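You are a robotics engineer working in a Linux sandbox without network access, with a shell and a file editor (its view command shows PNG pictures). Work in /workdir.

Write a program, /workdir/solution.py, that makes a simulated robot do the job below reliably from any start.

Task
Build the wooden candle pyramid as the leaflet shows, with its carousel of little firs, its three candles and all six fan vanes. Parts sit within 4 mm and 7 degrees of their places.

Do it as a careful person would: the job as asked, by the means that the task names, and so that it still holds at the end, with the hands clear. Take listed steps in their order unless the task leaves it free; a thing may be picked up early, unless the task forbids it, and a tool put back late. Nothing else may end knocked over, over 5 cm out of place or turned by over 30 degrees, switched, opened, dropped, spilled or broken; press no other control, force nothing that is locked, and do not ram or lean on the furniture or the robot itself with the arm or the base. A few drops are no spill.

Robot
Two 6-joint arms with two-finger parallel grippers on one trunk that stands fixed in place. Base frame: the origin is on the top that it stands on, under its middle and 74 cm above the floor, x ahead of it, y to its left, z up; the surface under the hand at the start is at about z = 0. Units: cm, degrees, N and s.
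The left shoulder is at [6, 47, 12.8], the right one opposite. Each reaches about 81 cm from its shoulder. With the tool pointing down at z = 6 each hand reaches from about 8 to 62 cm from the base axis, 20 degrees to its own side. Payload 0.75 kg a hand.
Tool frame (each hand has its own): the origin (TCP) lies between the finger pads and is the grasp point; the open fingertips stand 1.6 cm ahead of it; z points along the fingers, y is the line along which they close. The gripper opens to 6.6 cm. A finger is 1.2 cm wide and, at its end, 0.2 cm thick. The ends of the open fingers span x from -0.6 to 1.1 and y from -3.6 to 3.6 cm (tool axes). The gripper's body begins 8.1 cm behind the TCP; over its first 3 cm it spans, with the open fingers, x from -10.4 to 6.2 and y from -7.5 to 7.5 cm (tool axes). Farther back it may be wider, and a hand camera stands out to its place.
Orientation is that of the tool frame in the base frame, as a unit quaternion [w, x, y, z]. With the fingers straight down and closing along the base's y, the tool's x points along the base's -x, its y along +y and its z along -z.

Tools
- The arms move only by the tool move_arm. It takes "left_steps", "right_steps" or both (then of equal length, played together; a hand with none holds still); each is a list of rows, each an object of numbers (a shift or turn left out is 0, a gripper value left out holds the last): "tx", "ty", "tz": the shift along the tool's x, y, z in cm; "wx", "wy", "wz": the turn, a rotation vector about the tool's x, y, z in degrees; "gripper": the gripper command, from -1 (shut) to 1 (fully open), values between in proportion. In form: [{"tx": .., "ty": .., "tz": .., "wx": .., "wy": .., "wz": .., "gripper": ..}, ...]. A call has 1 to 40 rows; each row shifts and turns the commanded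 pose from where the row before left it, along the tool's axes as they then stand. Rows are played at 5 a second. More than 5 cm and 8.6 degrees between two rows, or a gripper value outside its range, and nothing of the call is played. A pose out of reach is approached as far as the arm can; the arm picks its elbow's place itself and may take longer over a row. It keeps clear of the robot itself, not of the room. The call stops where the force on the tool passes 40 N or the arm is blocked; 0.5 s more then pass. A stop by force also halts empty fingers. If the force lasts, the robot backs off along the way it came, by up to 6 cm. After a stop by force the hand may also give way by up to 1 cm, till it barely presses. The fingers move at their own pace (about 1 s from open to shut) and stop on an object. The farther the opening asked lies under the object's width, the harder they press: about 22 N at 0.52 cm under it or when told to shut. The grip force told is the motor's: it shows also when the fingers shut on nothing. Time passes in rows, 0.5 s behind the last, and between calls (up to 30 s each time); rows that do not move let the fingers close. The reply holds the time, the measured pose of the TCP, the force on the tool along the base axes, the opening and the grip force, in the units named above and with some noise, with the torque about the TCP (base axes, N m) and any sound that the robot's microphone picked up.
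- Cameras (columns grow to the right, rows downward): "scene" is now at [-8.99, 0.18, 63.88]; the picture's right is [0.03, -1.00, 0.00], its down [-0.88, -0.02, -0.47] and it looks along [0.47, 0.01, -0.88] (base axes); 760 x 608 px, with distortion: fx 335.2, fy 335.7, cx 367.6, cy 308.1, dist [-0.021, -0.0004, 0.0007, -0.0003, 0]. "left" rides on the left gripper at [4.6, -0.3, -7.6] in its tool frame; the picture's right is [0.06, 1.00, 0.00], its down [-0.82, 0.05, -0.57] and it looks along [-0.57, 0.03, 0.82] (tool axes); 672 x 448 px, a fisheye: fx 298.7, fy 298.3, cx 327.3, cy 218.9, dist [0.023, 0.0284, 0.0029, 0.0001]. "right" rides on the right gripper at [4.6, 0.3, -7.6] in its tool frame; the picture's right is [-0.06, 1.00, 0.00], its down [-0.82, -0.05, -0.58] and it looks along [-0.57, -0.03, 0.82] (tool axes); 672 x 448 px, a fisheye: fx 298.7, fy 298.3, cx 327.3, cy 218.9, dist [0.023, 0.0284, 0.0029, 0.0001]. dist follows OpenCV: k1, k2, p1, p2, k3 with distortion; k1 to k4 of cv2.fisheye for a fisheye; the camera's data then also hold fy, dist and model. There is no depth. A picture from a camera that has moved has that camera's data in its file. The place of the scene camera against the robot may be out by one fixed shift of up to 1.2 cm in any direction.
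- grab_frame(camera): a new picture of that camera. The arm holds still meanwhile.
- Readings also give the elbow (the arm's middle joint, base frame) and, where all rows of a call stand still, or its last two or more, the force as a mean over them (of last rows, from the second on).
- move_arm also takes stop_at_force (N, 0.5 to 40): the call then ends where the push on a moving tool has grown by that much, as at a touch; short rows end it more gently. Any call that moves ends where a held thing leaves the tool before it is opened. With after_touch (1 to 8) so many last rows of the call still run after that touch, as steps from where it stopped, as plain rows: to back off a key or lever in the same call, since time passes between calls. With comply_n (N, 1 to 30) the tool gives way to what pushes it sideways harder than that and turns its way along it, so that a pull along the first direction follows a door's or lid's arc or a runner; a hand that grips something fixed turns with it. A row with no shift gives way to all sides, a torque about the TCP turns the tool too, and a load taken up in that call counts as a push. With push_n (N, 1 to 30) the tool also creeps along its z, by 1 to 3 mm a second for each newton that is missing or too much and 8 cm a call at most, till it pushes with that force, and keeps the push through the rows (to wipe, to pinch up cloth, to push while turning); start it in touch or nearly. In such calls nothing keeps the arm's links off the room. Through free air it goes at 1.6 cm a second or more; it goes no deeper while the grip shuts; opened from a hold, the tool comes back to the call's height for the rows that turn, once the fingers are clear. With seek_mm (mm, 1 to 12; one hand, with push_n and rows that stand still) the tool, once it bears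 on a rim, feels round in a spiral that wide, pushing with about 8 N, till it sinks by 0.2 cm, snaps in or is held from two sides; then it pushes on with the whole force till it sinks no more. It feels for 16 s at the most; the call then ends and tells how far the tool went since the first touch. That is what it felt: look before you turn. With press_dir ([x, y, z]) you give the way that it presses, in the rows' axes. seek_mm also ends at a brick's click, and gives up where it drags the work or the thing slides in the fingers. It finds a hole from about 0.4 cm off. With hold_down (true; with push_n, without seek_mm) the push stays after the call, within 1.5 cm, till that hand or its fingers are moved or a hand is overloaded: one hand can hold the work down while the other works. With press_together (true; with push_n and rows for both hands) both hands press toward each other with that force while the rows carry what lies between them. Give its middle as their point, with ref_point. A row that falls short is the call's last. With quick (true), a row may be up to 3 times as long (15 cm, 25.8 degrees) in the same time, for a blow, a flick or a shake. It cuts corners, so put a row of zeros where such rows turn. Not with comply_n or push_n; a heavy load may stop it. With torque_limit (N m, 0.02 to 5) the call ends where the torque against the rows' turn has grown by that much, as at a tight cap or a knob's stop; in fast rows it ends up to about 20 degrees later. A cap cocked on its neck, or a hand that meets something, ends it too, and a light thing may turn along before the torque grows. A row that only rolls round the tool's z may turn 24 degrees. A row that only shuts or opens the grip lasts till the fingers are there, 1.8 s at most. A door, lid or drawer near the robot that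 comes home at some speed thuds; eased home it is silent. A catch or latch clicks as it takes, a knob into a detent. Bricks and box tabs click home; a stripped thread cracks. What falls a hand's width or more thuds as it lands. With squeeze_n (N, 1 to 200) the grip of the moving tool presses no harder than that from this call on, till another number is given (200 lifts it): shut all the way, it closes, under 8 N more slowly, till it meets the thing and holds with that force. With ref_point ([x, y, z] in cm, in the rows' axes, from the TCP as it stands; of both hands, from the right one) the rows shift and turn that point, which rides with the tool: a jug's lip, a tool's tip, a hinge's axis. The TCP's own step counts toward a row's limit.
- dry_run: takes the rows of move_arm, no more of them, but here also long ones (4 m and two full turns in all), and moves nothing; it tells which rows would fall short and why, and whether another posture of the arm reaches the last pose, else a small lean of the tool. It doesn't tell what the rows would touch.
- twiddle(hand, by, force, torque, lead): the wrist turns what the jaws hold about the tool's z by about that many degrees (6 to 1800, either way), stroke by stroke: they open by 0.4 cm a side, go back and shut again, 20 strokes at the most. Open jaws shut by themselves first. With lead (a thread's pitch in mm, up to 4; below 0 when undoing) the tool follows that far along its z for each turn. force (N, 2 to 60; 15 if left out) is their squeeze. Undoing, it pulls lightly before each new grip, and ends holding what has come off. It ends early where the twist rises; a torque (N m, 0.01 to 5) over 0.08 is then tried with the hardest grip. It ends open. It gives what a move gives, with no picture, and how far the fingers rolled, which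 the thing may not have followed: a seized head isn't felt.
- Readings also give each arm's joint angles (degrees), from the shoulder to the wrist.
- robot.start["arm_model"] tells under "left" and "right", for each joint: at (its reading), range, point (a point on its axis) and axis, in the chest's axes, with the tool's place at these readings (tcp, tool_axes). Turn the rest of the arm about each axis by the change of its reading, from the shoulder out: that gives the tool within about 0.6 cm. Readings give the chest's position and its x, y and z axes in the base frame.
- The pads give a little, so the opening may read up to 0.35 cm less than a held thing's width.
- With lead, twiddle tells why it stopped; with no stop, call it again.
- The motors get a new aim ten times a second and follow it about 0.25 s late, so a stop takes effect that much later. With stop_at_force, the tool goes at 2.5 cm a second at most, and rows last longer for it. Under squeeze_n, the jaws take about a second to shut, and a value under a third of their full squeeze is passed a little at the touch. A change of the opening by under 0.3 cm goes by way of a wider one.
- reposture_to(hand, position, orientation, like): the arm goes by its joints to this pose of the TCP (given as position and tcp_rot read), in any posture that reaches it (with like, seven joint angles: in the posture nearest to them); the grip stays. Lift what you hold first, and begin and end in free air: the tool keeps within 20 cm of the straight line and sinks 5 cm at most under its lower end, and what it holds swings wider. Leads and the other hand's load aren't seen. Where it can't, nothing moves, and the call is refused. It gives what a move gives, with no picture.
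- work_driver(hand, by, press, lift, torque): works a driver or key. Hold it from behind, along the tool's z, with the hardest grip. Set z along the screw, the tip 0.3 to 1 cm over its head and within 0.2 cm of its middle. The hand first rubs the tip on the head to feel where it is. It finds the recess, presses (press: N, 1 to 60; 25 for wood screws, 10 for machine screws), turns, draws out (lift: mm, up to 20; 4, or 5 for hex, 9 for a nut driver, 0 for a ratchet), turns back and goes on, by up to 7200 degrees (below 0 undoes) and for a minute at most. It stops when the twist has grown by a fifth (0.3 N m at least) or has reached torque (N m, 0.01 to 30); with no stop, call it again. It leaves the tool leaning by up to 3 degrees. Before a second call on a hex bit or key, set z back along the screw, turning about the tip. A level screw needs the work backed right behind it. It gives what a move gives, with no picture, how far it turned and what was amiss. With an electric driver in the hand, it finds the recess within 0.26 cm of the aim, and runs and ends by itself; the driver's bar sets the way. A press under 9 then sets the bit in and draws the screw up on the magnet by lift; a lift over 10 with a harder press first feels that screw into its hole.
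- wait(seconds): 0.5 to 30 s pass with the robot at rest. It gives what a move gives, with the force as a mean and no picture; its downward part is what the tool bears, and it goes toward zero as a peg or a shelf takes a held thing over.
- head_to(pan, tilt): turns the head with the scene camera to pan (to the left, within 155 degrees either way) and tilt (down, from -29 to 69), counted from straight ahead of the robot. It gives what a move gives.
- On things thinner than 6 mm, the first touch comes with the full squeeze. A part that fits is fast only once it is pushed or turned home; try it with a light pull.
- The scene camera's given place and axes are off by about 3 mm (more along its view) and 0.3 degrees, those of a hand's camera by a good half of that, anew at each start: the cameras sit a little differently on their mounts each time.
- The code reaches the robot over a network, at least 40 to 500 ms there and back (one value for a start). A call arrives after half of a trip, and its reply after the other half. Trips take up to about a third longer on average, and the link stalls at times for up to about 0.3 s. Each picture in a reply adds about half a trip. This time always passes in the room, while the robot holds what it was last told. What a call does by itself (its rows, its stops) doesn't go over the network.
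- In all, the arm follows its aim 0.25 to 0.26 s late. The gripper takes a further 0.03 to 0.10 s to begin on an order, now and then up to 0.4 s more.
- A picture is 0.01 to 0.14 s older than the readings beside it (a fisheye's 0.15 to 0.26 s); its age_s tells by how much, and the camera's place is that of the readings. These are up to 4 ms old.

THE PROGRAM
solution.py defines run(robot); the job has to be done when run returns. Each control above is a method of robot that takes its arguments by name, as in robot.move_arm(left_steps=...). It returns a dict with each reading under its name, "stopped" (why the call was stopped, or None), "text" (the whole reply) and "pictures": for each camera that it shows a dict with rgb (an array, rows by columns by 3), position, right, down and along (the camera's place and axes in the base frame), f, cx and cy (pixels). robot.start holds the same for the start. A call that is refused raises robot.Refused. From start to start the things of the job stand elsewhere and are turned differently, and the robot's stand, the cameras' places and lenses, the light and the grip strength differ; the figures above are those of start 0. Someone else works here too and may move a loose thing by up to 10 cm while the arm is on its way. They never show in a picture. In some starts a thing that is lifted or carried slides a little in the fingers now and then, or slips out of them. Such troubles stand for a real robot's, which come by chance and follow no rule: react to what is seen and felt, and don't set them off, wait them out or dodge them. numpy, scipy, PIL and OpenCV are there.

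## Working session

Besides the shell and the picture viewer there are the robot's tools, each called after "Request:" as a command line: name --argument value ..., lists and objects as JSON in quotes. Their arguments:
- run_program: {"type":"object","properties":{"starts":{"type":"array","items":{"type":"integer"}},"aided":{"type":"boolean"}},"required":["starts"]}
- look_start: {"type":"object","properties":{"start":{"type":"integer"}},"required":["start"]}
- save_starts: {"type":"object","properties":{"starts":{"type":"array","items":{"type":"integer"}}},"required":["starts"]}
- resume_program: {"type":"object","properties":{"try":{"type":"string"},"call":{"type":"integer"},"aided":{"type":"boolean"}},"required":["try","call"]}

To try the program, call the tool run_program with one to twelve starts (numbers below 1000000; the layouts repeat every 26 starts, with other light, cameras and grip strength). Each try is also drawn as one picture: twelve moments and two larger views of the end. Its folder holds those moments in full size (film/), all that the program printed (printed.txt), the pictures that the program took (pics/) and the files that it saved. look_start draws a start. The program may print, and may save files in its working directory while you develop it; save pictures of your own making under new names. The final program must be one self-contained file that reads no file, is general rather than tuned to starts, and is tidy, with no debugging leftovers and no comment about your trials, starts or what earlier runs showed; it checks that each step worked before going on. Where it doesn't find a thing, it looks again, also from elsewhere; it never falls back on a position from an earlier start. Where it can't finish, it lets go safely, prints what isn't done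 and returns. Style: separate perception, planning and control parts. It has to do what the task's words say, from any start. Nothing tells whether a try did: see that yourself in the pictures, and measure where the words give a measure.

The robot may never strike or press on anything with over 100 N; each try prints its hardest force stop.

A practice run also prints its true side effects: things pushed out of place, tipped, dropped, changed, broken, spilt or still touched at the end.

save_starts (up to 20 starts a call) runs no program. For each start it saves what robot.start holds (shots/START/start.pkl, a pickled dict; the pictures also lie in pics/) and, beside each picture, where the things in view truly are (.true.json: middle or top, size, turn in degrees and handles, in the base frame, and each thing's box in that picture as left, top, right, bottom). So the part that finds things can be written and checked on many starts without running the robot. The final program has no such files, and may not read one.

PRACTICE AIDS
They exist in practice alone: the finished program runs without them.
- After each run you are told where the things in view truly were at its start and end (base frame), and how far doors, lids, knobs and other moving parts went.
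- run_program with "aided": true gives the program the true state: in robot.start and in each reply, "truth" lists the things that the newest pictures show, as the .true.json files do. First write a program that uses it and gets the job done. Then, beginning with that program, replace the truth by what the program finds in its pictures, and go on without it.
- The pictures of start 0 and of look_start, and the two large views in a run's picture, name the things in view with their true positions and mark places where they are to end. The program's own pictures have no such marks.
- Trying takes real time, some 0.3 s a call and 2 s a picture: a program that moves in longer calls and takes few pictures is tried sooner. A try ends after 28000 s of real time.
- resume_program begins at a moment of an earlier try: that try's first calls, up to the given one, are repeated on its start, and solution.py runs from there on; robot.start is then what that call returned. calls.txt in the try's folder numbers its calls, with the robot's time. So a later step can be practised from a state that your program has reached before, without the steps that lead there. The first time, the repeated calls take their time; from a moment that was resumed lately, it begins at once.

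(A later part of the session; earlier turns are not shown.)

```bash
cd /workdir; cat src/50_plan.py
```

```text
# ======================================================================================
# Planning: free space, grasps, vantage points and routes
# ======================================================================================

STANDOFF = 4.0          # how far back along the fingers the hand waits before and after a grip
HOVER = 1.5             # how far a carried part clears its socket or the table
OPEN = 6.6
GAZE = unit((-0.26, 0, 1))      # where a hand's camera sees past its fingers, in the tool's axes
PITCHES = (-90, -70, -50, -40, -30, -20, -10, 0, 10, 20, 30, 38, 45, 51, 56, 70, 90, 110)
ENTERED = 0.4           # how far a part has to be in for its socket to guide it
RELAY_COST = 9.0        # of laying a part down in between, against the costs of moves


def finger_tips(width):
    return FINGER_TIPS + np.sign(FINGER_TIPS[:, 1:2]) * (width / 2 - 1) * Y


@lru_cache(maxsize=None)
def hand_probes(width):
    """Points on the hand, beginning with the dense ones on the fingertips."""
    coarse = hand_shape(width).surface(1.2)
    return np.vstack([finger_tips(width), coarse[coarse[:, 2] <= -1.5]])


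def arm_points(arm, joints, width):
    """Points on the hand and then on the forearm at these true joint angles."""
    stages = arm.kin.stages(joints)
    elbow = np.linalg.multi_dot(stages[:3])
    hand = elbow @ np.linalg.multi_dot(stages[3:])
    return np.vstack([apply(hand, hand_probes(round(width, 1))), apply(elbow, FOREARM)])


def guard_gap(kin, joints, width):
    """How far the hand, as the robot reads it, is from being stopped short of its arm's foot."""
    points = apply(kin.forward(joints - kin.bias), hand_probes(round(width, 1)))
    beside = np.linalg.norm((points - kin.shoulder)[:, :2], axis=1) - 11.1
    return np.maximum(beside, points[:, 2] - 9.3).min()


FINGER_TIPS = np.array([point for point in hand_shape(2).surface(0.4) if point[2] > -1.5])
FOREARM = np.array([polar(3.2, a, z) for a in range(0, 360, 40) for z in range(-2, 31, 2)])


class Space:
    """The room that one arm has between the things, the table and the other arm."""

    def __init__(self, world, arms, arm, without=(), extra=()):
        self.arm = arm
        self.load = np.reshape([apply(part.link.pose, part.kind.cloud) for part in world.on(arm)], (-1, 3))
        things = [thing for thing in world.things
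                  if thing not in without and thing.host is not arm and thing.kind is not MAT]
        clouds = [thing.cloud for thing in things]
        self.bodies = [(thing.shape, inverse(thing.pose)) for thing in things]
        self.bounds = np.array([(cloud.min(0) - 1, cloud.max(0) + 1) for cloud in clouds])
        clouds += [arm_points(other, other.joints, other.width) for other in arms
                   if other is not arm and other not in without]
        self.tree = cKDTree(np.vstack(clouds + list(extra)), balanced_tree=False)

    def gaps(self, points, most):
        return np.minimum(self.tree.query(points, distance_upper_bound=most)[0],
                          np.minimum(points[:, 2] + 0.15, most))

    def clearance(self, joints, width, most=3.0):
        """The gaps round the fingertips and round the rest of the arm."""
        gaps = self.gaps(arm_points(self.arm, joints, width), most + 0.5)
        tips = len(FINGER_TIPS)
        return gaps[:tips].min() - 0.08, min(gaps[tips:].min() - 0.5, guard_gap(self.arm.kin, joints, width))

    def tip_gap(self, hand, width):
        """The exact gap round the fingertips; negative where they would press into something."""
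        tips = apply(hand, finger_tips(width))
        close = ((tips.max(0) > self.bounds[:, 0]) & (tips.min(0) < self.bounds[:, 1])).all(1)
        return min([tips[:, 2].min() + 0.07] + [shape.distances(apply(back, tips)).min()
                                                for shape, back in compress(self.bodies, close)])

    def crowding(self, stops):
        """A cost for passing these stops (hand pose, opening), infinite if one collides."""
        cost = 0
        for hand, width in stops:
            tips = self.tip_gap(hand, width)
            if tips < -0.1 or (body := self.clearance(self.arm.kin.solve(hand), width)[1]) < -0.1:
                return np.inf
            cost = max(cost, 1.5 * max(1 - tips / 0.6, 0) ** 2 + 2 * max(1 - body / 2.2, 0) ** 2
                       + 60 * max(0.15 - min(tips, body), 0))
        return cost

    def route(self, goal, width):
        """Postures to pass on the way to a goal; None if it is barred."""
        router = Router(self, goal, width)
        return router.plain(2.5) or router.plain(1.2) or router.winding(1.0)

    def escape(self):
        """If the arm touches something, the posture at the end of the roomiest short way out."""
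        start = self.arm.joints
        router = Router(self, start, self.arm.width)
        if router.room(start) > 0.1:
            return []
        return [max(router.exits(start)[1:12],
                    key=lambda end: sum(map(router.room, np.linspace(start, end, 10))))]


class Router:
    """Finds a way between two postures that keeps a margin, which is less near tight ends."""

    def __init__(self, space, goal, width):
        self.space, self.kin, self.width = space, space.arm.kin, width
        self.start, self.goal = space.arm.joints, goal
        self.ends = [(self.kin.forward(joints)[:3, 3], self.room(joints))
                     for joints in (self.start, goal)]

    def room(self, joints, most=3.0):
        load = apply(self.kin.forward(joints), self.space.load)
        return min(*self.space.clearance(joints, self.width, most),
                   self.space.gaps(load, most + 0.1).min(initial=9) - 0.1)

    def free(self, a, b, margin):
        for joints in between(self.kin, a, b, 1.5, 5):
            place = self.kin.forward(joints)[:3, 3]
            needs = [min(0.7 * gap, gap - 0.1) + 0.15 * max(np.linalg.norm(place - end) - 3, 0)
                     for end, gap in self.ends]
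            if self.room(joints, margin + 0.01) < min(margin, *needs):
                return False
        return True

    def exits(self, joints):
        """An end of the way, and postures above and behind it."""
        end = self.kin.forward(joints)
        inward = unit((self.kin.shoulder - end[:3, 3]) * (1, 1, 0))
        shifts = [rise * Z + way for rise in (0, 4, 9, 15, 22)
                  for way in (0 * Z, -6 * end[:3, 2], 8 * inward, 16 * inward)]
        return [joints] + [self.kin.limited(self.kin.solve(shifted(end, shift))) for shift in shifts[1:]]

    def plain(self, margin):
        """The shortest way that leaves by one exit and arrives by another."""
        firsts, lasts = self.exits(self.start), self.exits(self.goal)
        leaves = lru_cache(None)(lambda i: self.free(self.start, firsts[i], margin))
        arrives = lru_cache(None)(lambda j: self.free(self.goal, lasts[j], margin))
        ways = {(i, j): [first] * (i > 0) + [last] * (j > 0) + [self.goal]
                for i, first in enumerate(firsts) for j, last in enumerate(lasts)}
        for i, j in sorted(ways, key=lambda pair: effort(self.start, *ways[pair])):
            if leaves(i) and arrives(j) and self.free(lasts[j], firsts[i], margin):
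                return ways[i, j]
        return None

    def winding(self, margin):
        """A way found by growing random branches from both ends until they meet."""
        rng, trees = np.random.default_rng(0), ([[self.start]], [[self.goal]])
        for side in (0, 1) * 250:
            branch = trees[side][rng.integers(len(trees[side]))]
            step = rng.normal((0, -5, 0, 0, 0, 0), (10, 8, 12, 18, 18, 35)) * rng.uniform(0.3, 1.5)
            joints = self.kin.limited(branch[-1] + step)
            if self.free(branch[-1], joints, margin):
                trees[side].append(branch + [joints])
                other = min(trees[1 - side], key=lambda way: effort(way[-1], joints))
                if self.free(joints, other[-1], margin):
                    return self.straightened((branch + [joints] + other[::-1])[::1 - 2 * side], margin)
        return None

    def straightened(self, way, margin):
        """The postures of a way after its first one, without those that can be skipped."""
        if len(way) < 3:
            return way[1:]
        reached = next((i for i in range(len(way) - 1, 1, -1) if self.free(way[0], way[i], margin)), 1)
        return [way[reached]] + self.straightened(way[reached:], margin)


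def effort(*postures):
    """About how many rows it takes to pass through these postures."""
    return (np.linalg.norm(np.diff(postures, axis=0) * (0.2, 0.2, 0.14, 0.1, 0.1, 0.11), axis=1) + 2).sum()


def duration(kin, a, b, shift=4.2, angle=7.5):
    """How many steps of at most this shift and turn lead from one posture to another."""
    hands = [kin.forward(joints) for joints in np.linspace(a, b, 4)]
    steps = np.array([step_between(*pair) for pair in zip(hands, hands[1:])])
    return max(3 * np.linalg.norm(steps[:, :3], axis=1).max() / shift,
               3 * np.linalg.norm(steps[:, 3:], axis=1).max() / angle, np.abs(b - a).max() / (1.5 * angle))


def between(kin, a, b, shift, angle):
    return np.linspace(a, b, int(np.ceil(duration(kin, a, b, shift, angle))) + 1)[1:]


def backed(hand, distance=STANDOFF):
    return hand @ pose(-distance * Z)


def parting_width(width):
    """The opening with which the fingers leave a part of this width."""
    return min(width + 0.8, OPEN)


def approach_width(width):
    return min(width + 1.1, OPEN)


def viewing_width(width):
    return min(width + 3.0, OPEN)


class Holds:
    """Ways to hold a kind of part. Each is a row of hand poses that its symmetry makes alike."""

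    def __init__(self, kind, grasps, widths, costs):
        self.grasps = kind.twins @ np.array(grasps)[:, None]
        self.widths, self.costs = widths, np.array(costs)


@lru_cache(maxsize=None)
def holds_of(kind):
    rows = []
    for grip in kind.grips:
        for pitch, spin in product(PITCHES, grip.spins):
            grasp = grip.frame @ turn(spin * Z) @ turn((180 - pitch) * Y) @ pose(-grip.pad)
            body = apply(inverse(grasp), np.vstack([kind.cloud, *kind.shape.corners]))
            gaps = hand_shape(grip.width).distances(body)
            to_bulges = gaps[np.abs(body[:, 1]) > grip.width / 2 + 0.25].min(initial=0.5)
            if to_bulges > 0.18 and gaps[body[:, 2] < -1.5].min(initial=1) > 0.25:
                rows.append((grasp, grip.width, grip.cost + 0.5 * ((pitch - grip.pitch) / 50) ** 2
                             + 12 * (0.5 - to_bulges) ** 2))
    return Holds(kind, *zip(*rows))


def present_hold(part, leeway=0.0):
    """The hold in which a part is now; within some leeway, it may be let go short of its seat."""
    lifts = np.arange(0, leeway + 0.01, 0.2)
    return Holds(part.kind, [pose(lift * Z) @ inverse(part.link.pose) for lift in lifts],
                 [part.host.width + PAD_GIVE] * len(lifts), 5 * lifts)


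class End:
    """One end of a move: a part's pose there, and what each hold of it costs one arm.

    The costs begin with the arm's strain; the crowding is added only where it is asked for.
    """

    def __init__(self, space, holds, where, host=None, socket=None, cost=0.0, picking=False):
        self.space, self.holds, self.where, self.picking = space, holds, where, picking
        self.host, self.socket = host, socket
        self.rise = (socket.travel if socket else 0) + HOVER
        self.hands = hands = where @ holds.grasps
        self.costs = np.full(hands.shape[:2], np.inf)
        down = hands[..., 2, 2] < 0.1
        self.costs[down] = cost + hands[down][:, 2, 1] ** 2 + np.maximum.reduce([
            space.arm.kin.strain(stop[down])
            for stop in (hands, backed(hands), pose(self.rise * Z) @ hands)])
        self.checked = np.zeros(self.costs.shape, bool)

    def hand(self, hold):
        return self.hands[hold, self.costs[hold].argmin()]

    def final(self, hold):
        """Whether the cheapest hand pose of a hold has its crowding in; else it gets it now."""
        index = hold, self.costs[hold].argmin()
        if self.checked[index] or np.isinf(self.costs[index]):
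            return True
        hand, width = self.hands[index], self.holds.widths[hold]
        passing = approach_width(width) if self.picking else parting_width(width)
        stops = [(hand, passing), (backed(hand, 1.5), passing),
                 (backed(hand), viewing_width(width) if self.picking else passing)]
        stops += [(shifted(hand, z * Z), width) for z in np.arange(self.rise, 0.5, -3)]
        self.costs[index] += self.space.crowding(stops)
        self.checked[index] = True
        return False


class Move:
    """Taking a part with one hand at a start, unless it is held, and setting it down at a goal."""

    def __init__(self, part, ends, hold, cost):
        self.part, self.ends, self.cost = part, ends, cost
        self.start, self.goal = ends[0], ends[-1]
        self.arm, self.width = self.goal.space.arm, self.goal.holds.widths[hold]
        self.hands = [end.hand(hold) for end in ends]


def least_costs(stages):
    """For each hold, a lower bound of the cost of passing one end out of each stage."""
    return stages[0][0].holds.costs + sum(
        np.min([end.costs.min(1) for end in ends], axis=0) for ends in stages)


def cheapest(part, *stages):
    """The cheapest move through one end out of each stage; None if there is none."""
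    while True:
        costs = least_costs(stages)
        hold = costs.argmin()
        if np.isinf(costs[hold]):
            return None
        chosen = [min(ends, key=lambda end: end.costs[hold].min()) for ends in stages]
        if all(end.final(hold) for end in chosen):
            return Move(part, chosen, hold, costs[hold])


def best(moves):
    return min(filter(None, moves), key=lambda move: move.cost, default=None)


def takings(part):
    """The (pose, cost) in which a part may be taken: shutting fingers cant or roll a lying one."""
    where = part.pose
    if part.socket or where[2, 2] > 0.95:
        return [(where, 0)]
    if part.kind.symmetry != ROUND:
        return [(where @ pivot(2 * Z, cant * X), (cant / 20) ** 2) for cant in (0, 14, 28, -14, -28)]
    where = where @ turn(heading(where[2]) * Z)
    return [(where @ pose(way * Y), 5 * abs(way)) for way in (0, 0.4, -0.4)]


def laid_down(kind):
    """How a part rests when it is laid down, and the (pose, cost) from which it gets there."""
    if kind is VANE:
        return kind.rests[0], [
            (pose(height * Z, rot(pitch * Y) @ rot(roll * X)), cost) for roll, pitch, height, cost in (
                (-31, 9.3, 0.3, 0), (-5, 6.5, 0.2, 0), (-55, 2, 0.4, 0.5), (-118, -9.5, 3.5, 4))]
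    rest = kind.rests[-1 if kind is FIR else 0]
    return rest, [(shifted(rest, 0.1 * Z), 0)] + [(pose(0.1 * Z), 3)] * (kind in (FIR, CANDLE))


def just_over_table(part, where):
    """A held part's pose, moved up or down until it or a fingertip barely clears the table."""
    tips = apply(inverse(part.link.pose), finger_tips(parting_width(part.host.width)))
    return shifted(where, (0.1 - apply(where, np.vstack([part.kind.cloud, tips]))[:, 2].min()) * Z)


def hidden_share(arm, hand, spots, screens):
    """The share of some points that screens or the fingers hide from a hand's camera."""
    eye = apply(hand, arm.mount.pose[:3, 3])
    return np.any([shape.hides(apply(back, eye), apply(back, spots))
                   for shape, back in screens + [(hand_shape(OPEN), inverse(hand))]], axis=0).mean()


def roomy(space, options):
    """Of options (cost, hand pose), the hand poses with ample room round them, cheapest first."""
    return (hand for _, hand in sorted(options, key=lambda option: option[0])
            if min(space.clearance(space.arm.kin.solve(hand), OPEN, 4)) > 3)


class Planner:
    """Chooses who takes which part in what way to where, and from where it is watched."""

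    def __init__(self, arms, world):
        self.arms, self.world = arms, world
        self.failed = []        # hand poses that have not worked out

    def space(self, arm, without=(), extra=()):
        return Space(self.world, self.arms, arm, without, extra)

    def space_beside(self, helper, move):
        """The room that the idle arm has while the other one is at the ends of a move."""
        return self.space(helper, [move.arm], [
            arm_points(move.arm, move.arm.kin.solve(stop), OPEN)
            for end, hand in zip(move.ends, move.hands)
            for stop in (hand, backed(hand), shifted(hand, (end.rise + 2) * Z))])

    def wary(self, ends):
        """The ends, with a cost added for hand poses like those that have failed."""
        for end, failed in product(ends, self.failed):
            apart = np.linalg.norm(end.hands[..., :3, :] - failed[:3], axis=-2)
            end.costs += 2 * (apart[..., 3] < STANDOFF + 2) * np.maximum(1 - 2 * apart[..., :3].max(-1), 0)
        return ends

    def starts(self, arm, part):
        """The ends at which an arm may take a part."""
        space, holds = self.space(arm, [part, *self.arms]), holds_of(part.kind)
        ends = [End(space, holds, where, part.host, part.socket, cost, picking=True)
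                for where, cost in takings(part)]
        for end in ends:
            swings = np.abs(arm.kin.solve(backed(end.hands)) - arm.joints).max(-1)
            end.costs += 0.3 * np.minimum(swings / 15, 1) + swings / 500
        return self.wary(ends)

    def goals(self, arm, kind, holds):
        """For each vacant socket, the ends at which an arm may set a kind of part into it."""
        space, ends = self.space(arm, self.arms), []
        for host, socket in self.world.vacancies(kind):
            home = host.pose @ socket.pose
            if socket.turns:
                home = nearest_twin(home, turn(socket.kind.symmetry / 2 * Z), ROUND)
            ends.append(self.wary([End(space, holds, home @ turn(spin * Z), host, socket, abs(spin) / 20)
                                   for spin in (range(-60, 60, 10) if socket.turns else (0,))]))
        return ends

    def next_move(self, kind, parts=None):
        """The best move for one of these parts, leaving the others the sockets that they need."""
        spare = self.world.spare(kind)
        goals = {arm: self.goals(arm, kind, holds_of(kind)) for arm in self.arms}
        starts = {(arm, part): self.starts(arm, part) for arm in self.arms for part in spare}
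        table = [[best(cheapest(part, starts[arm, part], goals[arm][i]) for arm in self.arms)
                  for i in range(len(self.world.vacancies(kind)))] for part in spare]
        pairs = linear_sum_assignment([[min(move.cost, RELAY_COST) if move else RELAY_COST + 1
                                        for move in row] for row in table])
        parts = parts or spare
        direct = best(table[i][j] for i, j in zip(*pairs) if spare[i] in parts)
        if direct and direct.cost < RELAY_COST:
            return direct
        return best([direct, *islice(filter(None, (self.relay(part, starts, goals) for part in parts)), 1)])

    def free_spots(self, part, count=120):
        """Places and headings on the table, spread evenly, where a part has room to lie."""
        rest = laid_down(part.kind)[0]
        others = np.vstack([thing.cloud for thing in self.world.things
                            if not is_held(thing) and thing.kind is not MAT])
        tree = cKDTree(others[:, :2])
        outline = apply(rest, part.kind.cloud[::len(part.kind.cloud) // 25] - part.shape.middle)
        outline -= rest[:3, 3]
        spots = [pose((x, y, 0), rot((yaw + 7 * x + 3 * y) * Z))
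                 for x, y, yaw in product(range(8, 52, 3), range(-30, 52, 3), range(0, 360, 45))]
        spots = [spot @ pose(-apply(rest, part.shape.middle) * (1, 1, 0)) for spot in spots
                 if tree.query(apply(spot, outline)[:, :2])[0].min() > 2.8]
        order = np.random.default_rng(0).permutation(len(spots))
        middle = [i for i in order if abs(spots[i][1, 3]) < 16][:count // 2]
        return [spots[i] for i in dict.fromkeys([*middle, *order])][:count]

    def relay(self, part, starts, goals):
        """A move that lays a part down where and how it can be taken on to its socket."""
        kind = part.kind
        rest, releases = laid_down(kind)
        spaces = {arm: self.space(arm, [part, *self.arms]) for arm in self.arms}
        if part.host in self.arms:
            firsts = [(part.host, present_hold(part), [])]
            releases = [(just_over_table(part, where), cost) for where, cost in releases]
        else:
            firsts = [(arm, holds_of(kind), [starts[arm, part]]) for arm in self.arms
                      if cheapest(part, starts[arm, part])]
        options = []
        for spot in self.free_spots(part) if firsts else ():
            there = [stages + [[End(spaces[arm], holds, spot @ where, cost=cost)
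                                for where, cost in releases]] for arm, holds, stages in firsts]
            onward = [[[End(spaces[arm], holds_of(kind), spot @ rest, picking=True)],
                       sum(goals[arm], [])] for arm in self.arms]
            options.append((there, onward))

        def bound(legs):
            return sum(min(least_costs(stages).min() for stages in leg) for leg in legs)

        found = []
        while options and len(found) < 4:
            options.sort(key=bound)
            legs = options.pop(0)
            if np.isinf(bound(legs)):
                break
            moves = [best(cheapest(part, *stages) for stages in leg) for leg in legs]
            if all(moves):
                moves[0].cost += 2 * moves[1].cost + RELAY_COST / 2
                found.append(moves[0])
        return best(found)

    def delivery(self, part, shelve):
        """The move that sets a held part down: in a socket, unless told to shelve it on the table."""
        leeway = min([0.6] + [socket.travel - ENTERED for _, socket in self.world.vacancies(part.kind)])
        sockets = sum(self.goals(part.host, part.kind, present_hold(part, leeway)), [])
        for end in sockets:
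            end.costs += 3 * (end.socket is not part.meant_for)
        if sockets and not shelve and (move := cheapest(part, sockets)):
            return move
        goals = {arm: self.goals(arm, part.kind, holds_of(part.kind)) for arm in self.arms}
        return sockets and self.relay(part, {}, goals) or self.unloading(part)

    def unloading(self, part):
        """A move that sets a held part on the table, turned as nearly as may be as it will rest."""
        space, holds = self.space(part.host, self.arms), present_hold(part)
        rest, ends = laid_down(part.kind)[0], []
        slope = rotvec(swing(part.pose[2, :3], rest[2, :3]))
        for spot, share in product(self.free_spots(part, 40), (0, 0.3, 0.6, 1)):
            where = just_over_table(part, spot @ rest @ turn(share * slope))
            ends.append(End(space, holds, where, cost=10 * share))
        return ends and cheapest(part, ends)

    def vantages(self, arm, target, distances, pitches, rolls=(0,)):
        """The reachable hand poses from which an arm's camera has a point in clear view."""
        outward = heading(target - arm.kin.shoulder)
        hands = np.array([
            pose(target, rot((outward + yaw) * Z) @ rot((180 - pitch) * Y) @ rot(roll * X))
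            @ pose(-arm.mount.pose[:3, 3] - distance * GAZE)
            for yaw, pitch, roll, distance in product(range(-75, 76, 15), pitches, rolls, distances)])
        costs = arm.kin.strain(hands)
        return [(cost, hand) for cost, hand in zip(costs, hands) if cost < 0.8]

    def calibration_poses(self, arm, count):
        """Postures, as unlike as may be, in which the hand's camera sees the base."""
        space, target = self.space(arm), self.world.of(BASE)[0].middle
        options = [arm.kin.solve(hand) for aside in (-10 * Y, 10 * Y) for _, hand
                   in self.vantages(arm, target + aside, (28, 36), (0, 20, 40), (-12, 12))]
        options = [joints for joints in options
                   if abs(joints[3]) < 65 and min(space.clearance(joints, OPEN, 6)) > 5]
        chosen = sorted(options, key=lambda joints: np.abs(joints[[3, 5]]).sum())[:1]
        while len(chosen) < min(count, len(options)):
            chosen.append(max(options, key=lambda joints: min(
                np.linalg.norm((joints - other) * (2, 2, 2, 1, 1, 0.5)) for other in chosen)))
        return sorted(chosen, key=lambda joints: joints[5])

    def screens(self, subject):
        """What may hide a subject, as (shape, the room's pose in its axes)."""
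        return [(thing.shape, inverse(thing.pose)) for thing in self.world.things
                if thing is not subject and thing.kind is not MAT]

    def lookouts(self, arm, spots, distances, subject=None):
        """Hand poses in free air from which an arm's camera sees these points, best first."""
        screens = self.screens(subject)
        return roomy(self.space(arm), [
            (cost + 4 * hidden_share(arm, hand, spots, screens), hand)
            for cost, hand in self.vantages(arm, spots.mean(0), distances, (0, 20, 40, 58))])

    def watch_poses(self, helper, move):
        """Where the idle hand is out of a move's way and sees its end from another side, best first."""
        worker, part, goal = move.arm, move.part, move.goal
        hovering, working = shifted(goal.where, goal.rise * Z), shifted(move.hands[-1], goal.rise * Z)
        gate, cloud = hovering[:3, 3] - HOVER * Z, part.kind.cloud
        spots = np.vstack([apply(hovering, cloud[np.argsort(np.linalg.norm(cloud, axis=1))[:240:12]]),
                           [gate + polar(1, a, 0.1) for a in range(0, 360, 20)]])
        screens = self.screens(part) + [(hand_shape(round(move.width, 1)), inverse(working))]
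        busy_ray = unit(gate - apply(working, worker.mount.pose[:3, 3]))
        options = []
        for cost, hand in self.vantages(helper, gate, (18, 23, 29, 36), (25, 42, 58)) + [
                (-0.5, helper.pose)]:
            ray = gate - apply(hand, helper.mount.pose[:3, 3])
            if angle_between(hand[:3, :3] @ GAZE, ray) < 14:
                options.append((0.5 * cost + 2 * hidden_share(helper, hand, spots, screens)
                                + 1.2 * (unit(ray[:2]) @ busy_ray[:2]) ** 2
                                + (unit(ray) @ busy_ray) ** 2 + np.linalg.norm(ray) / 25, hand))
        return roomy(self.space_beside(helper, move), options)
```

```bash
cd /workdir; cat src/80_job.py src/60_arm.py; cat dev/ed.py; cat dev/x_cap.py; cat dev/build.sh
```

```text
# ======================================================================================
# Control 3: the job
# ======================================================================================

HEAD_VIEWS = ((12, 58), (45, 55), (-30, 55))        # pan and tilt
SEARCH_SPOTS = {'left': ((45, 38), (48, 15), (25, 25), (20, 5)),
                'right': ((45, -25), (52, -3), (25, -20), (20, 0))}
PATIENCE = 10           # tries without progress after which the job is given up


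class Builder:
    def __init__(self, robot):
        self.robot, readings = robot, dict(robot.start)
        self.arms = [Arm(robot, side, readings) for side in PARKS]
        self.world = World()
        self.eyes = Eyes(robot, self.arms, self.world)
        self.planner = Planner(self.arms, self.world)
        self.hands = Hands(self.arms, self.world, self.eyes, self.planner)

    def head_views(self):
        for pan, tilt in HEAD_VIEWS:
            self.robot.head_to(pan=pan, tilt=tilt)
            yield self.eyes.look()

    def views(self):
        """Views of the table: the head's with the hands clear, and then the hands' own."""
        self.hands.park(*self.arms)
        yield from self.head_views()
        for arm in self.arms:
            for spot in SEARCH_SPOTS[arm.side]:
                if view := self.hands.peek(arm, np.array([[*spot, 0.5]]), (34, 40)):
                    yield view
            self.hands.park(arm)

    def prepare(self):
        """Take the arms out of the picture, survey the table and calibrate the arms on it."""
        for arm in self.arms:
            raised = shifted(arm.pose, max(PARKS[arm.side][2] - arm.pose[2, 3], 0) * Z)
            arm.travel([arm.kin.limited(arm.kin.solve(hand))
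                        for hand in (raised, self.hands.parking(arm))])
        for survey in self.head_views():
            self.eyes.discover(survey)
            if self.world.of(BASE):
                break
        else:
            raise Setback('the base is not found')
        views = [survey]
        for arm in self.arms:
            before = len(views)
            for joints in self.planner.calibration_poses(arm, 5):
                if self.hands.can_go(arm, arm.kin.forward(joints)):
                    view = self.eyes.look(arm)
                    if self.eyes.register(arm, view, len(views) == before):
                        views.append(view)
                        self.eyes.calibrate(views)
            self.hands.park(arm)
            if len(views) < before + 2:
                raise Setback(f'the {arm.side} hand does not see the base')
        for thing in self.world.of(*LEAFLET):
            if not thing.host and thing not in self.eyes.landmarks():
                self.world.forget(thing)    # the calibrated head will place it better

    def inspect(self):
        """See whether all is in its place, and look on from elsewhere while a part is not found."""
        for view in self.views():
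            for thing in self.eyes.review(view):
                if thing in self.world.built(*LEAFLET):
                    self.hands.examine(thing)
            if not any(map(self.world.missing, LEAFLET)):
                break

    def choose(self, kind):
        """The next move for a kind of part; while there is none, the parts are looked for afresh."""
        views = self.views()
        while not (move := self.world.spare(kind) and self.planner.next_move(kind)):
            if not (view := next(views, None)):
                raise Setback(f'no {kind.name} is found that can be taken')
            self.eyes.review(view, doubtful=self.world.spare(kind))
        return move

    def advance(self, setbacks):
        """Take the next step of the leaflet, or what leads up to it."""
        kind, held = self.world.to_do()[0], self.world.on(*self.arms)
        if held:
            return self.hands.deliver(held[0], shelve=held[0].kind is not kind or setbacks % 3 == 0)
        move = self.choose(kind)
        self.hands.pick(move)
        self.hands.deliver(move.part)

    def build(self):
        """Go through the leaflet for as long as there is progress."""
        tries = setbacks = most = 0
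        while tries < PATIENCE:
            tries += 1
            try:
                if setbacks or not most or not self.world.to_do():
                    self.hands.disengage()
                    self.inspect()
                if not self.world.to_do():
                    return
                self.advance(setbacks)
            except Setback as setback:
                print('Setback:', setback)
                setbacks += 1
            if len(self.world.built(*LEAFLET)) > most:
                tries, setbacks, most = 0, 0, len(self.world.built(*LEAFLET))

    def stand_down(self):
        """Lay down whatever is held, and take the hands clear."""
        self.hands.disengage()
        for part in self.world.on(*self.arms):
            self.hands.deliver(part, shelve=True)
        self.hands.park(*self.arms)


def persevere(step, tries=4):
    """Repeat a step until it passes without a setback; tells whether it did."""
    for _ in range(tries):
        try:
            step()
            return True
        except Setback as setback:
            print('Setback:', setback)
    return False


def run(robot):
    builder = Builder(robot)
    if persevere(builder.prepare):
        builder.build()
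    persevere(builder.stand_down)
    lacking = [f'{LEAFLET[kind] - len(builder.world.built(kind))} x {kind.name}'
               for kind in builder.world.to_do()]
    print('Not fitted: ' + ', '.join(lacking) if lacking else 'The pyramid is built.')
# ======================================================================================
# Control 1: one arm
# ======================================================================================

JOINT_NUDGE = np.array([0.4, 0.4, 0.4, 1.0, 1.0, 1.0])      # the least turn that a joint repeats well
PAD_GIVE = 0.12         # by how much the opening reads less than a held part's width
EMPTY = 0.15            # the opening under which the fingers hold nothing


class Setback(Exception):
    """A step did not work out and has to be planned anew."""


class Arm:
    """One arm: what it reads, what it was last told, and its ways of moving."""

    halo = 0.12

    def __init__(self, robot, side, readings):
        self.robot, self.side, self.readings = robot, side, readings
        start = robot.start
        self.kin = Kinematics(start['arm_model'][side], start['chest position'])
        self.trim = Link(np.eye(4), TRIM_SPREAD)
        self.aim = self.read
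        self.mount = Link(inverse(self.read) @ camera_pose(start['pictures'][side]),
                          (0.25, 0.25, 0.25, 0.35, 0.35, 0.35))

    @property
    def read(self):
        axes = Rotation.from_quat(np.roll(self.readings[self.side + '_tcp_rot'], -1)).as_matrix()
        return pose(self.readings[self.side + '_position'], axes)

    @property
    def width(self):
        return self.readings[self.side + '_gripper_width']

    @property
    def joints(self):
        return self.kin.solve(self.pose)

    @property
    def chain(self):
        return self.kin.chain(self.kin.solve(self.read)) + [self.trim]

    @property
    def pose(self):
        return chain_pose(self.chain)

    @property
    def shape(self):
        return hand_shape(round(self.width, 2))

    def readings_for(self, joints):
        """What the joints would read with the hand truly in this posture."""
        hand = inverse(self.kin.foot.pose) @ self.kin.forward(joints) @ inverse(self.trim.pose)
        return self.kin.solve(hand) - self.kin.bias

    def lag(self, joints):
        """By how much friction holds each joint back; the shoulder's grows with the reach."""
        reach = np.linalg.norm((self.kin.forward(joints)[:3, 3] - self.kin.shoulder)[:2])
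        return np.array([0.25, 0.08 + 0.012 * reach, 0.45, 0.25, 0.22, 0.35])

    def send(self, aims, width=None):
        """Play one row for each aim, or more where a step is too long."""
        rows, starts = [], []
        for aim in aims:
            step = step_between(self.aim, aim)
            pieces = int(max(np.linalg.norm(step[:3]) / 4.95, np.linalg.norm(step[3:]) / 8.5)) + 1
            for left in range(pieces, 0, -1):
                step = step_between(self.aim, aim) / left
                starts.append(self.aim)
                self.aim = nudged(self.aim, step)
                rows.append(dict(zip(('tx', 'ty', 'tz', 'wx', 'wy', 'wz'), step.round(5).tolist())))
        if width is not None:
            rows[len(rows) // 3]['gripper'] = float(np.clip(2 * width / OPEN - 1, -1, 1))
        for first in range(0, len(rows), 40):
            try:
                reply = self.robot.move_arm(**{self.side + '_steps': rows[first:first + 40]})
            except self.robot.Refused as refusal:
                self.aim = starts[first]
                raise Setback(refusal) from refusal
            self.readings.update(reply)
            if reply['stopped']:
                self.aim = self.read
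                raise Setback(reply['stopped'])

    def follow(self, path, width=None, free=True):
        """Lead the joints along a path of true angles, each aimed ahead by what friction takes.

        In free air, the error that remains is made up for in the moves that follow.
        """
        here = self.kin.solve(self.read)
        lead = np.clip((self.kin.solve(self.aim) - here) / self.lag(here), -1, 1)
        aims = []
        for joints in map(self.readings_for, path):
            lead = np.clip(lead + 5 * (joints - here) / JOINT_NUDGE, -1, 1)
            aims.append(self.kin.forward(joints + lead * self.lag(joints)))
            here = joints
        self.send(aims, width)
        if free:
            miss = here - self.kin.solve(self.read)
            self.aim = self.kin.forward(self.kin.solve(self.aim) - miss + np.clip(0.3 * miss, -0.2, 0.2))

    def line(self, goal, pace=1.0, start=None):
        """The path of a straight move, at so many cm a row."""
        start = self.pose if start is None else start
        step = step_between(start, goal)
        count = int(max(np.linalg.norm(step[:3]), np.linalg.norm(step[3:]) / 5) / pace) + 1
        return [self.kin.solve(nudged(start, step * i / count)) for i in range(1, count + 1)]

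    def travel(self, waypoints, width=None):
        """Swing by the joints through waypoints, easing in and out at each."""
        path, here = [], self.joints
        for joints in waypoints:
            cruise = max(int(np.ceil(duration(self.kin, here, joints) - 1.3)), 0)
            shares = np.cumsum([0.5] + [1] * cruise + [0.6, 0.2])
            path += [here + (joints - here) * share for share in shares / shares[-1]]
            here = joints
        self.trim = Link(np.eye(4), TRIM_SPREAD)
        self.follow(path + [here], width)
        if not near(self.pose, self.kin.forward(here), 2.5, 6):
            raise Setback(f'the {self.side} arm did not get there')

    def reach(self, goal, width=None, within=0.15):
        """Move straight to a pose nearby, and once more if friction left the hand off it."""
        for _ in range(2):
            self.follow(self.line(goal) + [self.kin.solve(goal)], width)
            if np.linalg.norm(goal[:3, 3] - self.pose[:3, 3]) < within:
                break

    def settle(self, goal, point, within, rounds=3):
        """Bring a point of the hand exactly over where it is at a goal pose, ready to go down.

        Joints that stick come to rest alike after like moves, so the same short approach is
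        repeated with the last error taken off.
        """
        target = self.kin.solve(goal)
        ahead = self.kin.solve(shifted(goal, -Z)) - target
        run_up = np.where(ahead < 0, -1, 1) * np.maximum(JOINT_NUDGE, 0.4 * np.abs(ahead))
        for _ in range(rounds):
            self.follow(self.line(self.kin.forward(target - run_up))
                        + [target - share * run_up for share in (1, 0.5, 0)])
            miss = apply(goal, point) - apply(self.pose, point)
            if np.hypot(*miss[:2]) < within and abs(miss[2]) < 0.25:
                break
        return miss

    def stir(self, centre):
        """Circle round a pose in a widening spiral, and come back to it."""
        self.follow([self.kin.solve(shifted(centre, polar(radius, 60 * i)))
                     for i, radius in enumerate([*np.linspace(0.15, 0.45, 12), 0, 0])], free=False)

    def shut(self):
        self.send([self.aim], 0)

    def let_go(self, width):
        """Stop pressing on anything, and then open to this width."""
        self.send([self.read] * 3, width)
def sub(f,a,b,n=1):
    f='/workdir/src/'+f if '/' not in f else f
    s=open(f).read(); assert s.count(a)>=1,(f,a); assert n==0 or s.count(a)==1,('many',f,a); open(f,'w').write(s.replace(a,b))
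def cut(f,a,b,new):
    f='/workdir/src/'+f if '/' not in f else f
    s=open(f).read(); i=s.index(a); j=s.index(b,i) if b else len(s); open(f,'w').write(s[:i]+new+s[j:])
_adv = Builder.advance
def _advance(s, k):
    if _S['t'] > 1700: raise RuntimeError('time cap')
    _adv(s, k)
Builder.advance = _advance
PATIENCE = 5
#!/bin/bash
# usage: build.sh final | dev [checkpoint] [extra.py]
cd /workdir
python3 - "$@" <<'P'
import sys,glob
a=sys.argv[1:]+['']*3
s='\n\n\n'.join(open(f).read().strip('\n') for f in sorted(glob.glob('src/*.py')))+'\n'
if a[0]!='final':
    s+='\nRESUME = %r\n'%(a[1] and '/workdir/'+a[1])+(open(a[2]).read() if a[2] else '')+open('dev/tail.py').read()
compile(s,'s','exec'); open('solution.py','w').write(s); print(len(s.split('\n')),'lines')
P
```

```bash
cd /workdir; cat src/25_parts.py; cat dev/dbg.py
```

```text
# ======================================================================================
# Perception 2: the catalogue of the kit, its surroundings and the hand
# ======================================================================================

ROUND = 0               # the symmetry of a turned part
RACK_PITCH = 5.28
UPRIGHT = np.eye(4)
LOOSE = (0.04, 1.5, 2)  # the play of a part in a rack or a slot


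class Kind:
    """One sort of thing. Its origin is at the foot of its axis, and z is up when it is fitted.

    paint: its main material; symmetry: the turn about z after which it looks the same;
    rests: its poses on a table, the usual one first; grips: the places to hold it;
    sockets: the places where other things go into or onto it.
    """

    def __init__(self, name, shape, paint, symmetry, rests=(UPRIGHT,), grips=(), sockets=(),
                 grain=0.4):
        self.name, self.shape, self.paint, self.symmetry = name, shape.done(), paint, symmetry
        self.rests, self.grips, self.sockets = rests, grips, sockets
        self.cloud = shape.surface(grain)
        self.twins = np.array([turn(angle * Z) for angle in range(0, 360, symmetry or 10)])


class Grip:
    """A place where the pads can hold a part, with the part's width there.

    depth: how far ahead of the TCP it is held; pitch: the hand's best lean from the part's
    axis; spins: the turns about that axis that suit; roll: a turn of it about the part's x.
    """

    def __init__(self, point, width, cost=0.0, depth=0.6, pitch=35, spins=(0,), roll=0):
        self.frame, self.width, self.cost = pose(point, rot(roll * X)), width, cost
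        self.pad, self.pitch, self.spins = np.array([0.33, 0, depth]), pitch, spins


class Socket:
    """Where a kind of part sits when it is home, and how far it travels in contact before.

    play: the sigmas of its shift, lean and spin there; turns: whether it spins freely;
    droop: by how much it tips under its own weight.
    """

    def __init__(self, kind, place, travel, yaw=0, play=(0.02, 0.5, 2), turns=False, droop=0):
        self.kind, self.pose, self.travel = kind, pose(place, rot(yaw * Z)), travel
        shift, lean, spin = play
        self.spread, self.turns = (shift, shift, 0.05, lean, lean, spin), turns
        self.droop = pivot(travel / 2 * Z, droop * Y)


def lying(height, tilt=90):
    return pose(height * Z, rot(tilt * Y))


def spindle_kind():
    shape = Shape()
    shape.lathe([(0.25, 0), (0.39, 0.3), (0.39, 17.2), (0.25, 17.5)], BRASS)
    return Kind('spindle', shape, BRASS, ROUND, [lying(0.4)],
                [Grip(7.5 * Z, 0.8), Grip(10 * Z, 0.8, 0.4), Grip(13 * Z, 0.8, 1)],
                [Socket(DISC, 3 * Z, 14.5, play=(0.03, 0.3, 10), turns=True),
                 Socket(HUB, 15.6 * Z, 1.9, play=(0.03, 3, 10), turns=True)])


def pillar_kind():
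    shape = Shape()
    peg = [(0.25, 0), (0.38, 0.35), (0.38, 1.3)]
    half = [(0.8, 1.3), (0.8, 2.46), (0.6, 2.88), (0.73, 3.29), (0.6, 3.85), (0.76, 5.3)]
    shape.lathe(peg, BEECH)
    shape.lathe(half + [(r, 12.1 - z) for r, z in half[::-1]], NAVY)
    shape.lathe([(r, 12.1 - z) for r, z in peg[::-1]], BEECH)
    return Kind('pillar', shape, NAVY, ROUND, [lying(0.8)],
                [Grip(6.05 * Z, 1.6), Grip(10.2 * Z, 1.6, 1)])


def candle_kind():
    shape = Shape()
    shape.lathe([(0.55, 0), (0.7, 0.3), (0.7, 5.79), (0.2, 6.5)], WHITE)
    return Kind('candle', shape, WHITE, ROUND, [lying(0.7), UPRIGHT],
                [Grip(4 * Z, 1.4), Grip(5 * Z, 1.4, 0.3)])


def fir_kind():
    shape = Shape()
    shape.lathe([(0.16, 0), (0.29, 0.25), (0.29, 0.78)], BEECH)
    shape.lathe([(1.235, 0.78), (1.235, 1.57), (0.815, 2.42), (1.03, 2.42), (0.49, 3.73),
                 (0.735, 3.73), (0.09, 5.4)], GREEN)
    return Kind('fir', shape, GREEN, ROUND, [UPRIGHT, lying(0.12, 36), lying(1.56, 103.3)],
                [Grip(1.6 * Z, 2.45, depth=1.15), Grip(2.8 * Z, 2.0, 1.5, depth=1.0)])


def vane_kind():
    shape = Shape()
    shape.box((-0.68, 0.68), (-0.215, 0.215), (0, 2.48), BEECH)
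    shape.box((0.6, 1.5), (-0.215, 0.215), (1.45, 2.48), BEECH)
    shape.box((1.46, 3.49), (-0.585, 0.585), (1.42, 2.53), BEECH)
    blade = [(x, side * y, z) for x, y in ((3.47, 0.6), (9.1, 2.11), (10.09, 1.62), (10.47, 0.1))
             for side in (-1, 1) for z in (-0.13, 0.13)]
    shape.block(apply(pose(1.98 * Z, rot(30.3 * X)), blade), BEECH)
    rests = [pose(height * Z, rot(pitch * Y) @ rot(roll * X)) for roll, pitch, height in VANE_RESTS]
    places = ((0.15, 2.2, 0.45, 0, 0), (2.35, 2, 1.17, 2, 0), (2.35, 2, 1.11, 3, 90),
              (2.35, 2, 1.11, 3, -90), (2.35, 2, 1.17, 3, 180), (0.15, 2, 0.45, 3, 180))
    grips = [Grip((x, 0, z), width, cost + spin / 150, 1.1, 0, [spin], roll)
             for (x, z, width, cost, roll), spin in product(places, (0, 180))]
    return Kind('vane', shape, BEECH, 360, rests, grips)


def hub_kind():
    shape = Shape()
    shape.lathe([(2.9, 0.03), (2.9, 2.42)], BEECH)
    shape.lathe([(0.37, 2.42), (0.66, 3.2), (0.585, 4.06), (0.06, 4.82)], BRASS)
    for angle in range(0, 360, 60):
        shape.slot((1.05, 2.46), (-0.24, 0.24), 2.42, turn(angle * Z))
    return Kind('hub', shape, BEECH, 60, grips=[Grip(1.5 * Z, 5.8, spins=range(0, 60, 10))],
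                sockets=[Socket(VANE, polar(1.755, a, 1.07), 1.35, a, (0.02, 1, 0.7), droop=2.6)
                         for a in range(0, 360, 60)])


def disc_kind():
    shape = Shape()
    shape.lathe([(4.78, 0.03), (4.78, 1.19)], WHITE)
    shape.lathe([(1.0, 1.19), (1.0, 2.8)], WHITE)
    shape.hole(2.8 * Z, 0.42)
    for angle in (0, 120, 240):
        shape.hole(polar(3.21, angle, 1.19), 0.315)
    return Kind('disc', shape, WHITE, 120, grips=[Grip(2.35 * Z, 2.0, 0, 1.0, 50, range(0, 120, 10))],
                sockets=[Socket(FIR, polar(3.21, a, 0.46), 0.73) for a in (0, 120, 240)])


def yoke_kind():
    shape = Shape()
    shape.lathe([(1.4, 0.03), (1.4, 2.8)], RED)
    shape.hole(2.8 * Z, 0.465)
    for angle in (0, 120, 240):
        shape.box((1.25, 5.56), (-0.69, 0.69), (0.1, 1.0), RED, turn(angle * Z))
        shape.lathe([(1.2, 0.03), (1.2, 1.11)], RED, polar(6.61, angle))
        shape.hole(polar(6.61, angle, 1.11), 0.44)
    return Kind('yoke', shape, RED, 120, grips=[Grip(2.2 * Z, 2.8, 0, 0.9, 35, range(0, 120, 10))])


def base_kind():
    shape = Shape()
    shape.block([polar(10.8, a, z) for a in range(0, 360, 60) for z in (0.07, 2)], WALNUT)
    shape.lathe([(1.095, 2), (1.095, 3.4)], BRASS)
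    shape.hole(3.4 * Z, 0.41)
    sockets = [Socket(SPINDLE, 0.4 * Z, 3.0, play=(0.02, 0.7, 0.1)),
               Socket(YOKE, 11.5 * Z, 6.4, 60, (0.08, 0.3, 1))]
    for angle in (0, 120, 240):
        shape.lathe([(1.18, 2), (1.18, 3.58)], BRASS, polar(8.31, angle))
        shape.hole(polar(8.31, angle, 3.58), 0.72)
        shape.hole(polar(6.61, angle + 60, 2), 0.39)
        sockets += [Socket(CANDLE, polar(8.31, angle, 2.03), 1.55),
                    Socket(PILLAR, polar(6.61, angle + 60, 0.72), 1.28)]
    return Kind('base', shape, WALNUT, 120, sockets=sockets, grain=0.6)


def rack_kind(name, paint, size, contents):
    """A bar with a row of holes; contents lists (kind, depth of its hole)."""
    length, width, height = size
    shape, sockets = Shape(), []
    shape.box((-length / 2, length / 2), (-width / 2, width / 2), (0.07, height), paint)
    for i, (kind, depth) in enumerate(contents):
        mouth = np.array([(i - (len(contents) - 1) / 2) * RACK_PITCH, 0.93 * (kind is VANE), height])
        sockets.append(Socket(kind, mouth - depth * Z, depth, 90, LOOSE, droop=3.5 * (kind is VANE)))
        if kind is VANE:
            shape.slot((-0.24, 0.24), (-0.71, 0.71), 0, pose(mouth))
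        elif kind is FIR:
            shape.hole(mouth, 0.31)
    return Kind(name, shape, paint, 360, sockets=sockets, grain=0.7)


def mat_kind():
    shape = Shape()
    shape.box((-17.5, 17.5), (-36.5, 36.5), (0, 0.07), FELT)
    return Kind('mat', shape, FELT, 180, grain=20)


def surroundings_kind():
    """What stands round the mat: the leaflet on its stand and the kits to either side."""
    shape = Shape()
    shape.block([(x, y, z) for y in (-22.2, 20.5) for x, z in ((17, 0), (30.6, 27.5), (31, 0))],
                CLUTTER, edges=False)
    for xs, ys, height in (((-17, 17), (-46, -40.5), 1.5), ((-15, 15), (-75, -50), 9.5),
                           ((16, 32), (-75, -53), 28), ((-17, 2), (55, 75), 9),
                           ((0, 16), (60, 75), 28), ((-18, 18), (-50, -37.5), 0.1)):
        shape.box(xs, ys, (0, height), CLUTTER, edges=False)
    return Kind('surroundings', shape, CLUTTER, 360, grain=1.0)


def trunk_kind():
    """The fixed parts of the robot: the post of its head and the feet of its arms."""
    shape = Shape()
    shape.lathe([(5.2, 0), (5.2, 4.5), (4.3, 12)], BLACK, 0.4 * X)
    shape.block([polar(3, a, z) + x * X for a in range(0, 360, 45) for x, z in ((0, 12), (-11, 52))],
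                BLACK, edges=False)
    for y in (-47, 47):
        shape.lathe([(10.3, 0), (10.3, 1.2), (6.8, 1.2), (6.8, 8), (5.5, 16)], BLACK,
                    np.array([6, y, 0]))
    return Kind('trunk', shape, BLACK, 360, grain=0.9)


@lru_cache(maxsize=None)
def hand_shape(width):
    """The gripper at this opening, in the tool's axes. Only its fingers have edges."""
    shape = Shape()
    for side in (-1, 1):
        tip = [(x, y, 1.616) for x in (-0.117, 0.874) for y in (0, 0.17)]
        root = [(x, y, -5) for x in (-2.523, 2.15) for y in (0.665, 3.155)]
        knuckle = [(x, y, z) for y in (0.685, 2.9) for x, z in (
            (2, -3.8), (2.9, -4.9), (2.9, -5.7), (2.1, -7.9), (-1.9, -7.9), (-2.55, -5.6),
            (-2.47, -4.9))]
        for corners, edges in ((tip + root, True), (knuckle, False)):
            shape.block((np.array(corners) + width / 2 * Y) * (1, side, 1), BLACK, edges)
    shape.rows = [row for row in shape.rows if row[2] > -4.8]
    shape.box((-2.6, 2.6), (-7.5, 7.5), (-10.6, -8.1), BLACK, edges=False)
    shape.box((2.6, 6.2), (-1.8, 1.8), (-10, -8.1), BLACK, edges=False)
    shape.block([(x, y, z) for y in (-2.7, 2.7) for x, z in (
        (-2.6, -12), (-8.5, -9.6), (-10.4, -10.2), (-11, -12.8), (-7, -14.4), (-2.6, -14))],
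        BLACK, edges=False)
    shape.block([polar(3.6, a, z) for a in range(0, 360, 45) for z in (-22.5, -10.6)],
                BLACK, edges=False)
    return shape.done()


VANE_RESTS = [(-31, 9.3, 0.2), (151, 5.2, 2.8), (-90, -9.6, 0.33), (90, -9.6, 0.33)]
PILLAR, CANDLE, FIR, VANE = pillar_kind(), candle_kind(), fir_kind(), vane_kind()
HUB, DISC, YOKE = hub_kind(), disc_kind(), yoke_kind()
SPINDLE = spindle_kind()
BASE, MAT, SURROUNDINGS, TRUNK = base_kind(), mat_kind(), surroundings_kind(), trunk_kind()
RACKS = (rack_kind('vane rack', WALNUT, (30, 4.2, 2.6), [(VANE, 1.35)] * 6),
         rack_kind('candle rack', BEECH, (30, 4, 2), [(FIR, 0.78)] * 3 + [(CANDLE, 1.4)] * 3),
         rack_kind('pillar rack', BEECH, (19.9, 4.4, 2.6), [(PILLAR, 1.3)] * 3 + [(SPINDLE, 2.0)]))

# The leaflet's steps after the base: which parts, and how many.
LEAFLET = {SPINDLE: 1, DISC: 1, FIR: 3, PILLAR: 3, YOKE: 1, CANDLE: 3, HUB: 1, VANE: 6}
from load import *
import os
RESUME=''
_cwd=os.getcwd(); os.chdir('/tmp'); 
import load
load.RESUME=''
exec(open('/workdir/dev/tail.py').read(),load.__dict__); os.chdir(_cwd)
def ld(run,name):
    f=sorted(glob.glob(f'/workdir/runs/{run}/dbg/{name}*'))[0]
    o=load._U(open(f,'rb')).load()
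    def fix(x):
        if isinstance(x,View): x.smooth=cv2.GaussianBlur(x.rgb.astype(np.float32),(0,0),0.6)
        elif isinstance(x,(list,tuple)):
            for y in x: fix(y)
    fix(o)
    if run[:3]=='009' and isinstance(o,tuple) and isinstance(o[0],Eyes):
        for t in o[0].world.things:
            if is_held(t): t.link.info=np.linalg.inv(covariance(IN_HAND,PADS,t.link.pose))
            elif t.socket: t.link.info=Thing(t.kind,t.pose,t.socket.spread,t.host,t.socket).link.info; t.link.mean=t.link.mean@t.socket.droop
    return o
def show(run,ns,size=440,pad=40,cols=4,out='/tmp/a.png',dots=True):
    ims=[]
    for n in ns:
        r=run
        if ':' in str(n): r,n=n.split(':'); r=run[:9]+r
        if glob.glob(f'/workdir/runs/{r}/dbg/%04d_confirm*'%int(n)):
            E,v,t=ld(r,'%04d_confirm'%int(n)); print(n,E.confirm(v,t)); vs,ts=[v],[t]
        else: E,vs,ts,a=ld(r,'%04d_measure'%int(n)); print(n,np.round(E.measure(vs,ts,*a),2))
        for v in vs:
            im=np.ascontiguousarray(overlay(v,[t for t in v.things if getattr(t,'kind',None) not in (MAT,TRUNK)] if dots else [E.world.things[0]],size,ts[0] if pad else None,pad=pad)); ims.append((n,im))
    rows=[[]]
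    for n,im in ims:
        im=im.copy(); cv2.putText(im,str(n),(4,16),0,.5,(255,255,0),1)
        if sum(i.shape[1] for i in rows[-1])+im.shape[1]>cols*size: rows.append([])
        rows[-1].append(im)
    W=max(sum(i.shape[1] for i in r) for r in rows); pad_=lambda i,h,w:np.pad(i,((0,h-i.shape[0]),(0,w-i.shape[1]),(0,0)))
    rows=[np.hstack([pad_(i,max(j.shape[0] for j in r),i.shape[1]) for i in r]) for r in rows]
    cv2.imwrite(out,np.vstack([pad_(r,r.shape[0],W) for r in rows])[...,::-1])
if __name__=='__main__':
    kw=dict(a.split('=') for a in sys.argv[2:] if '=' in a)
    show(sys.argv[1],[a for a in sys.argv[2:] if '=' not in a],**{k:int(v) for k,v in kw.items()})
```

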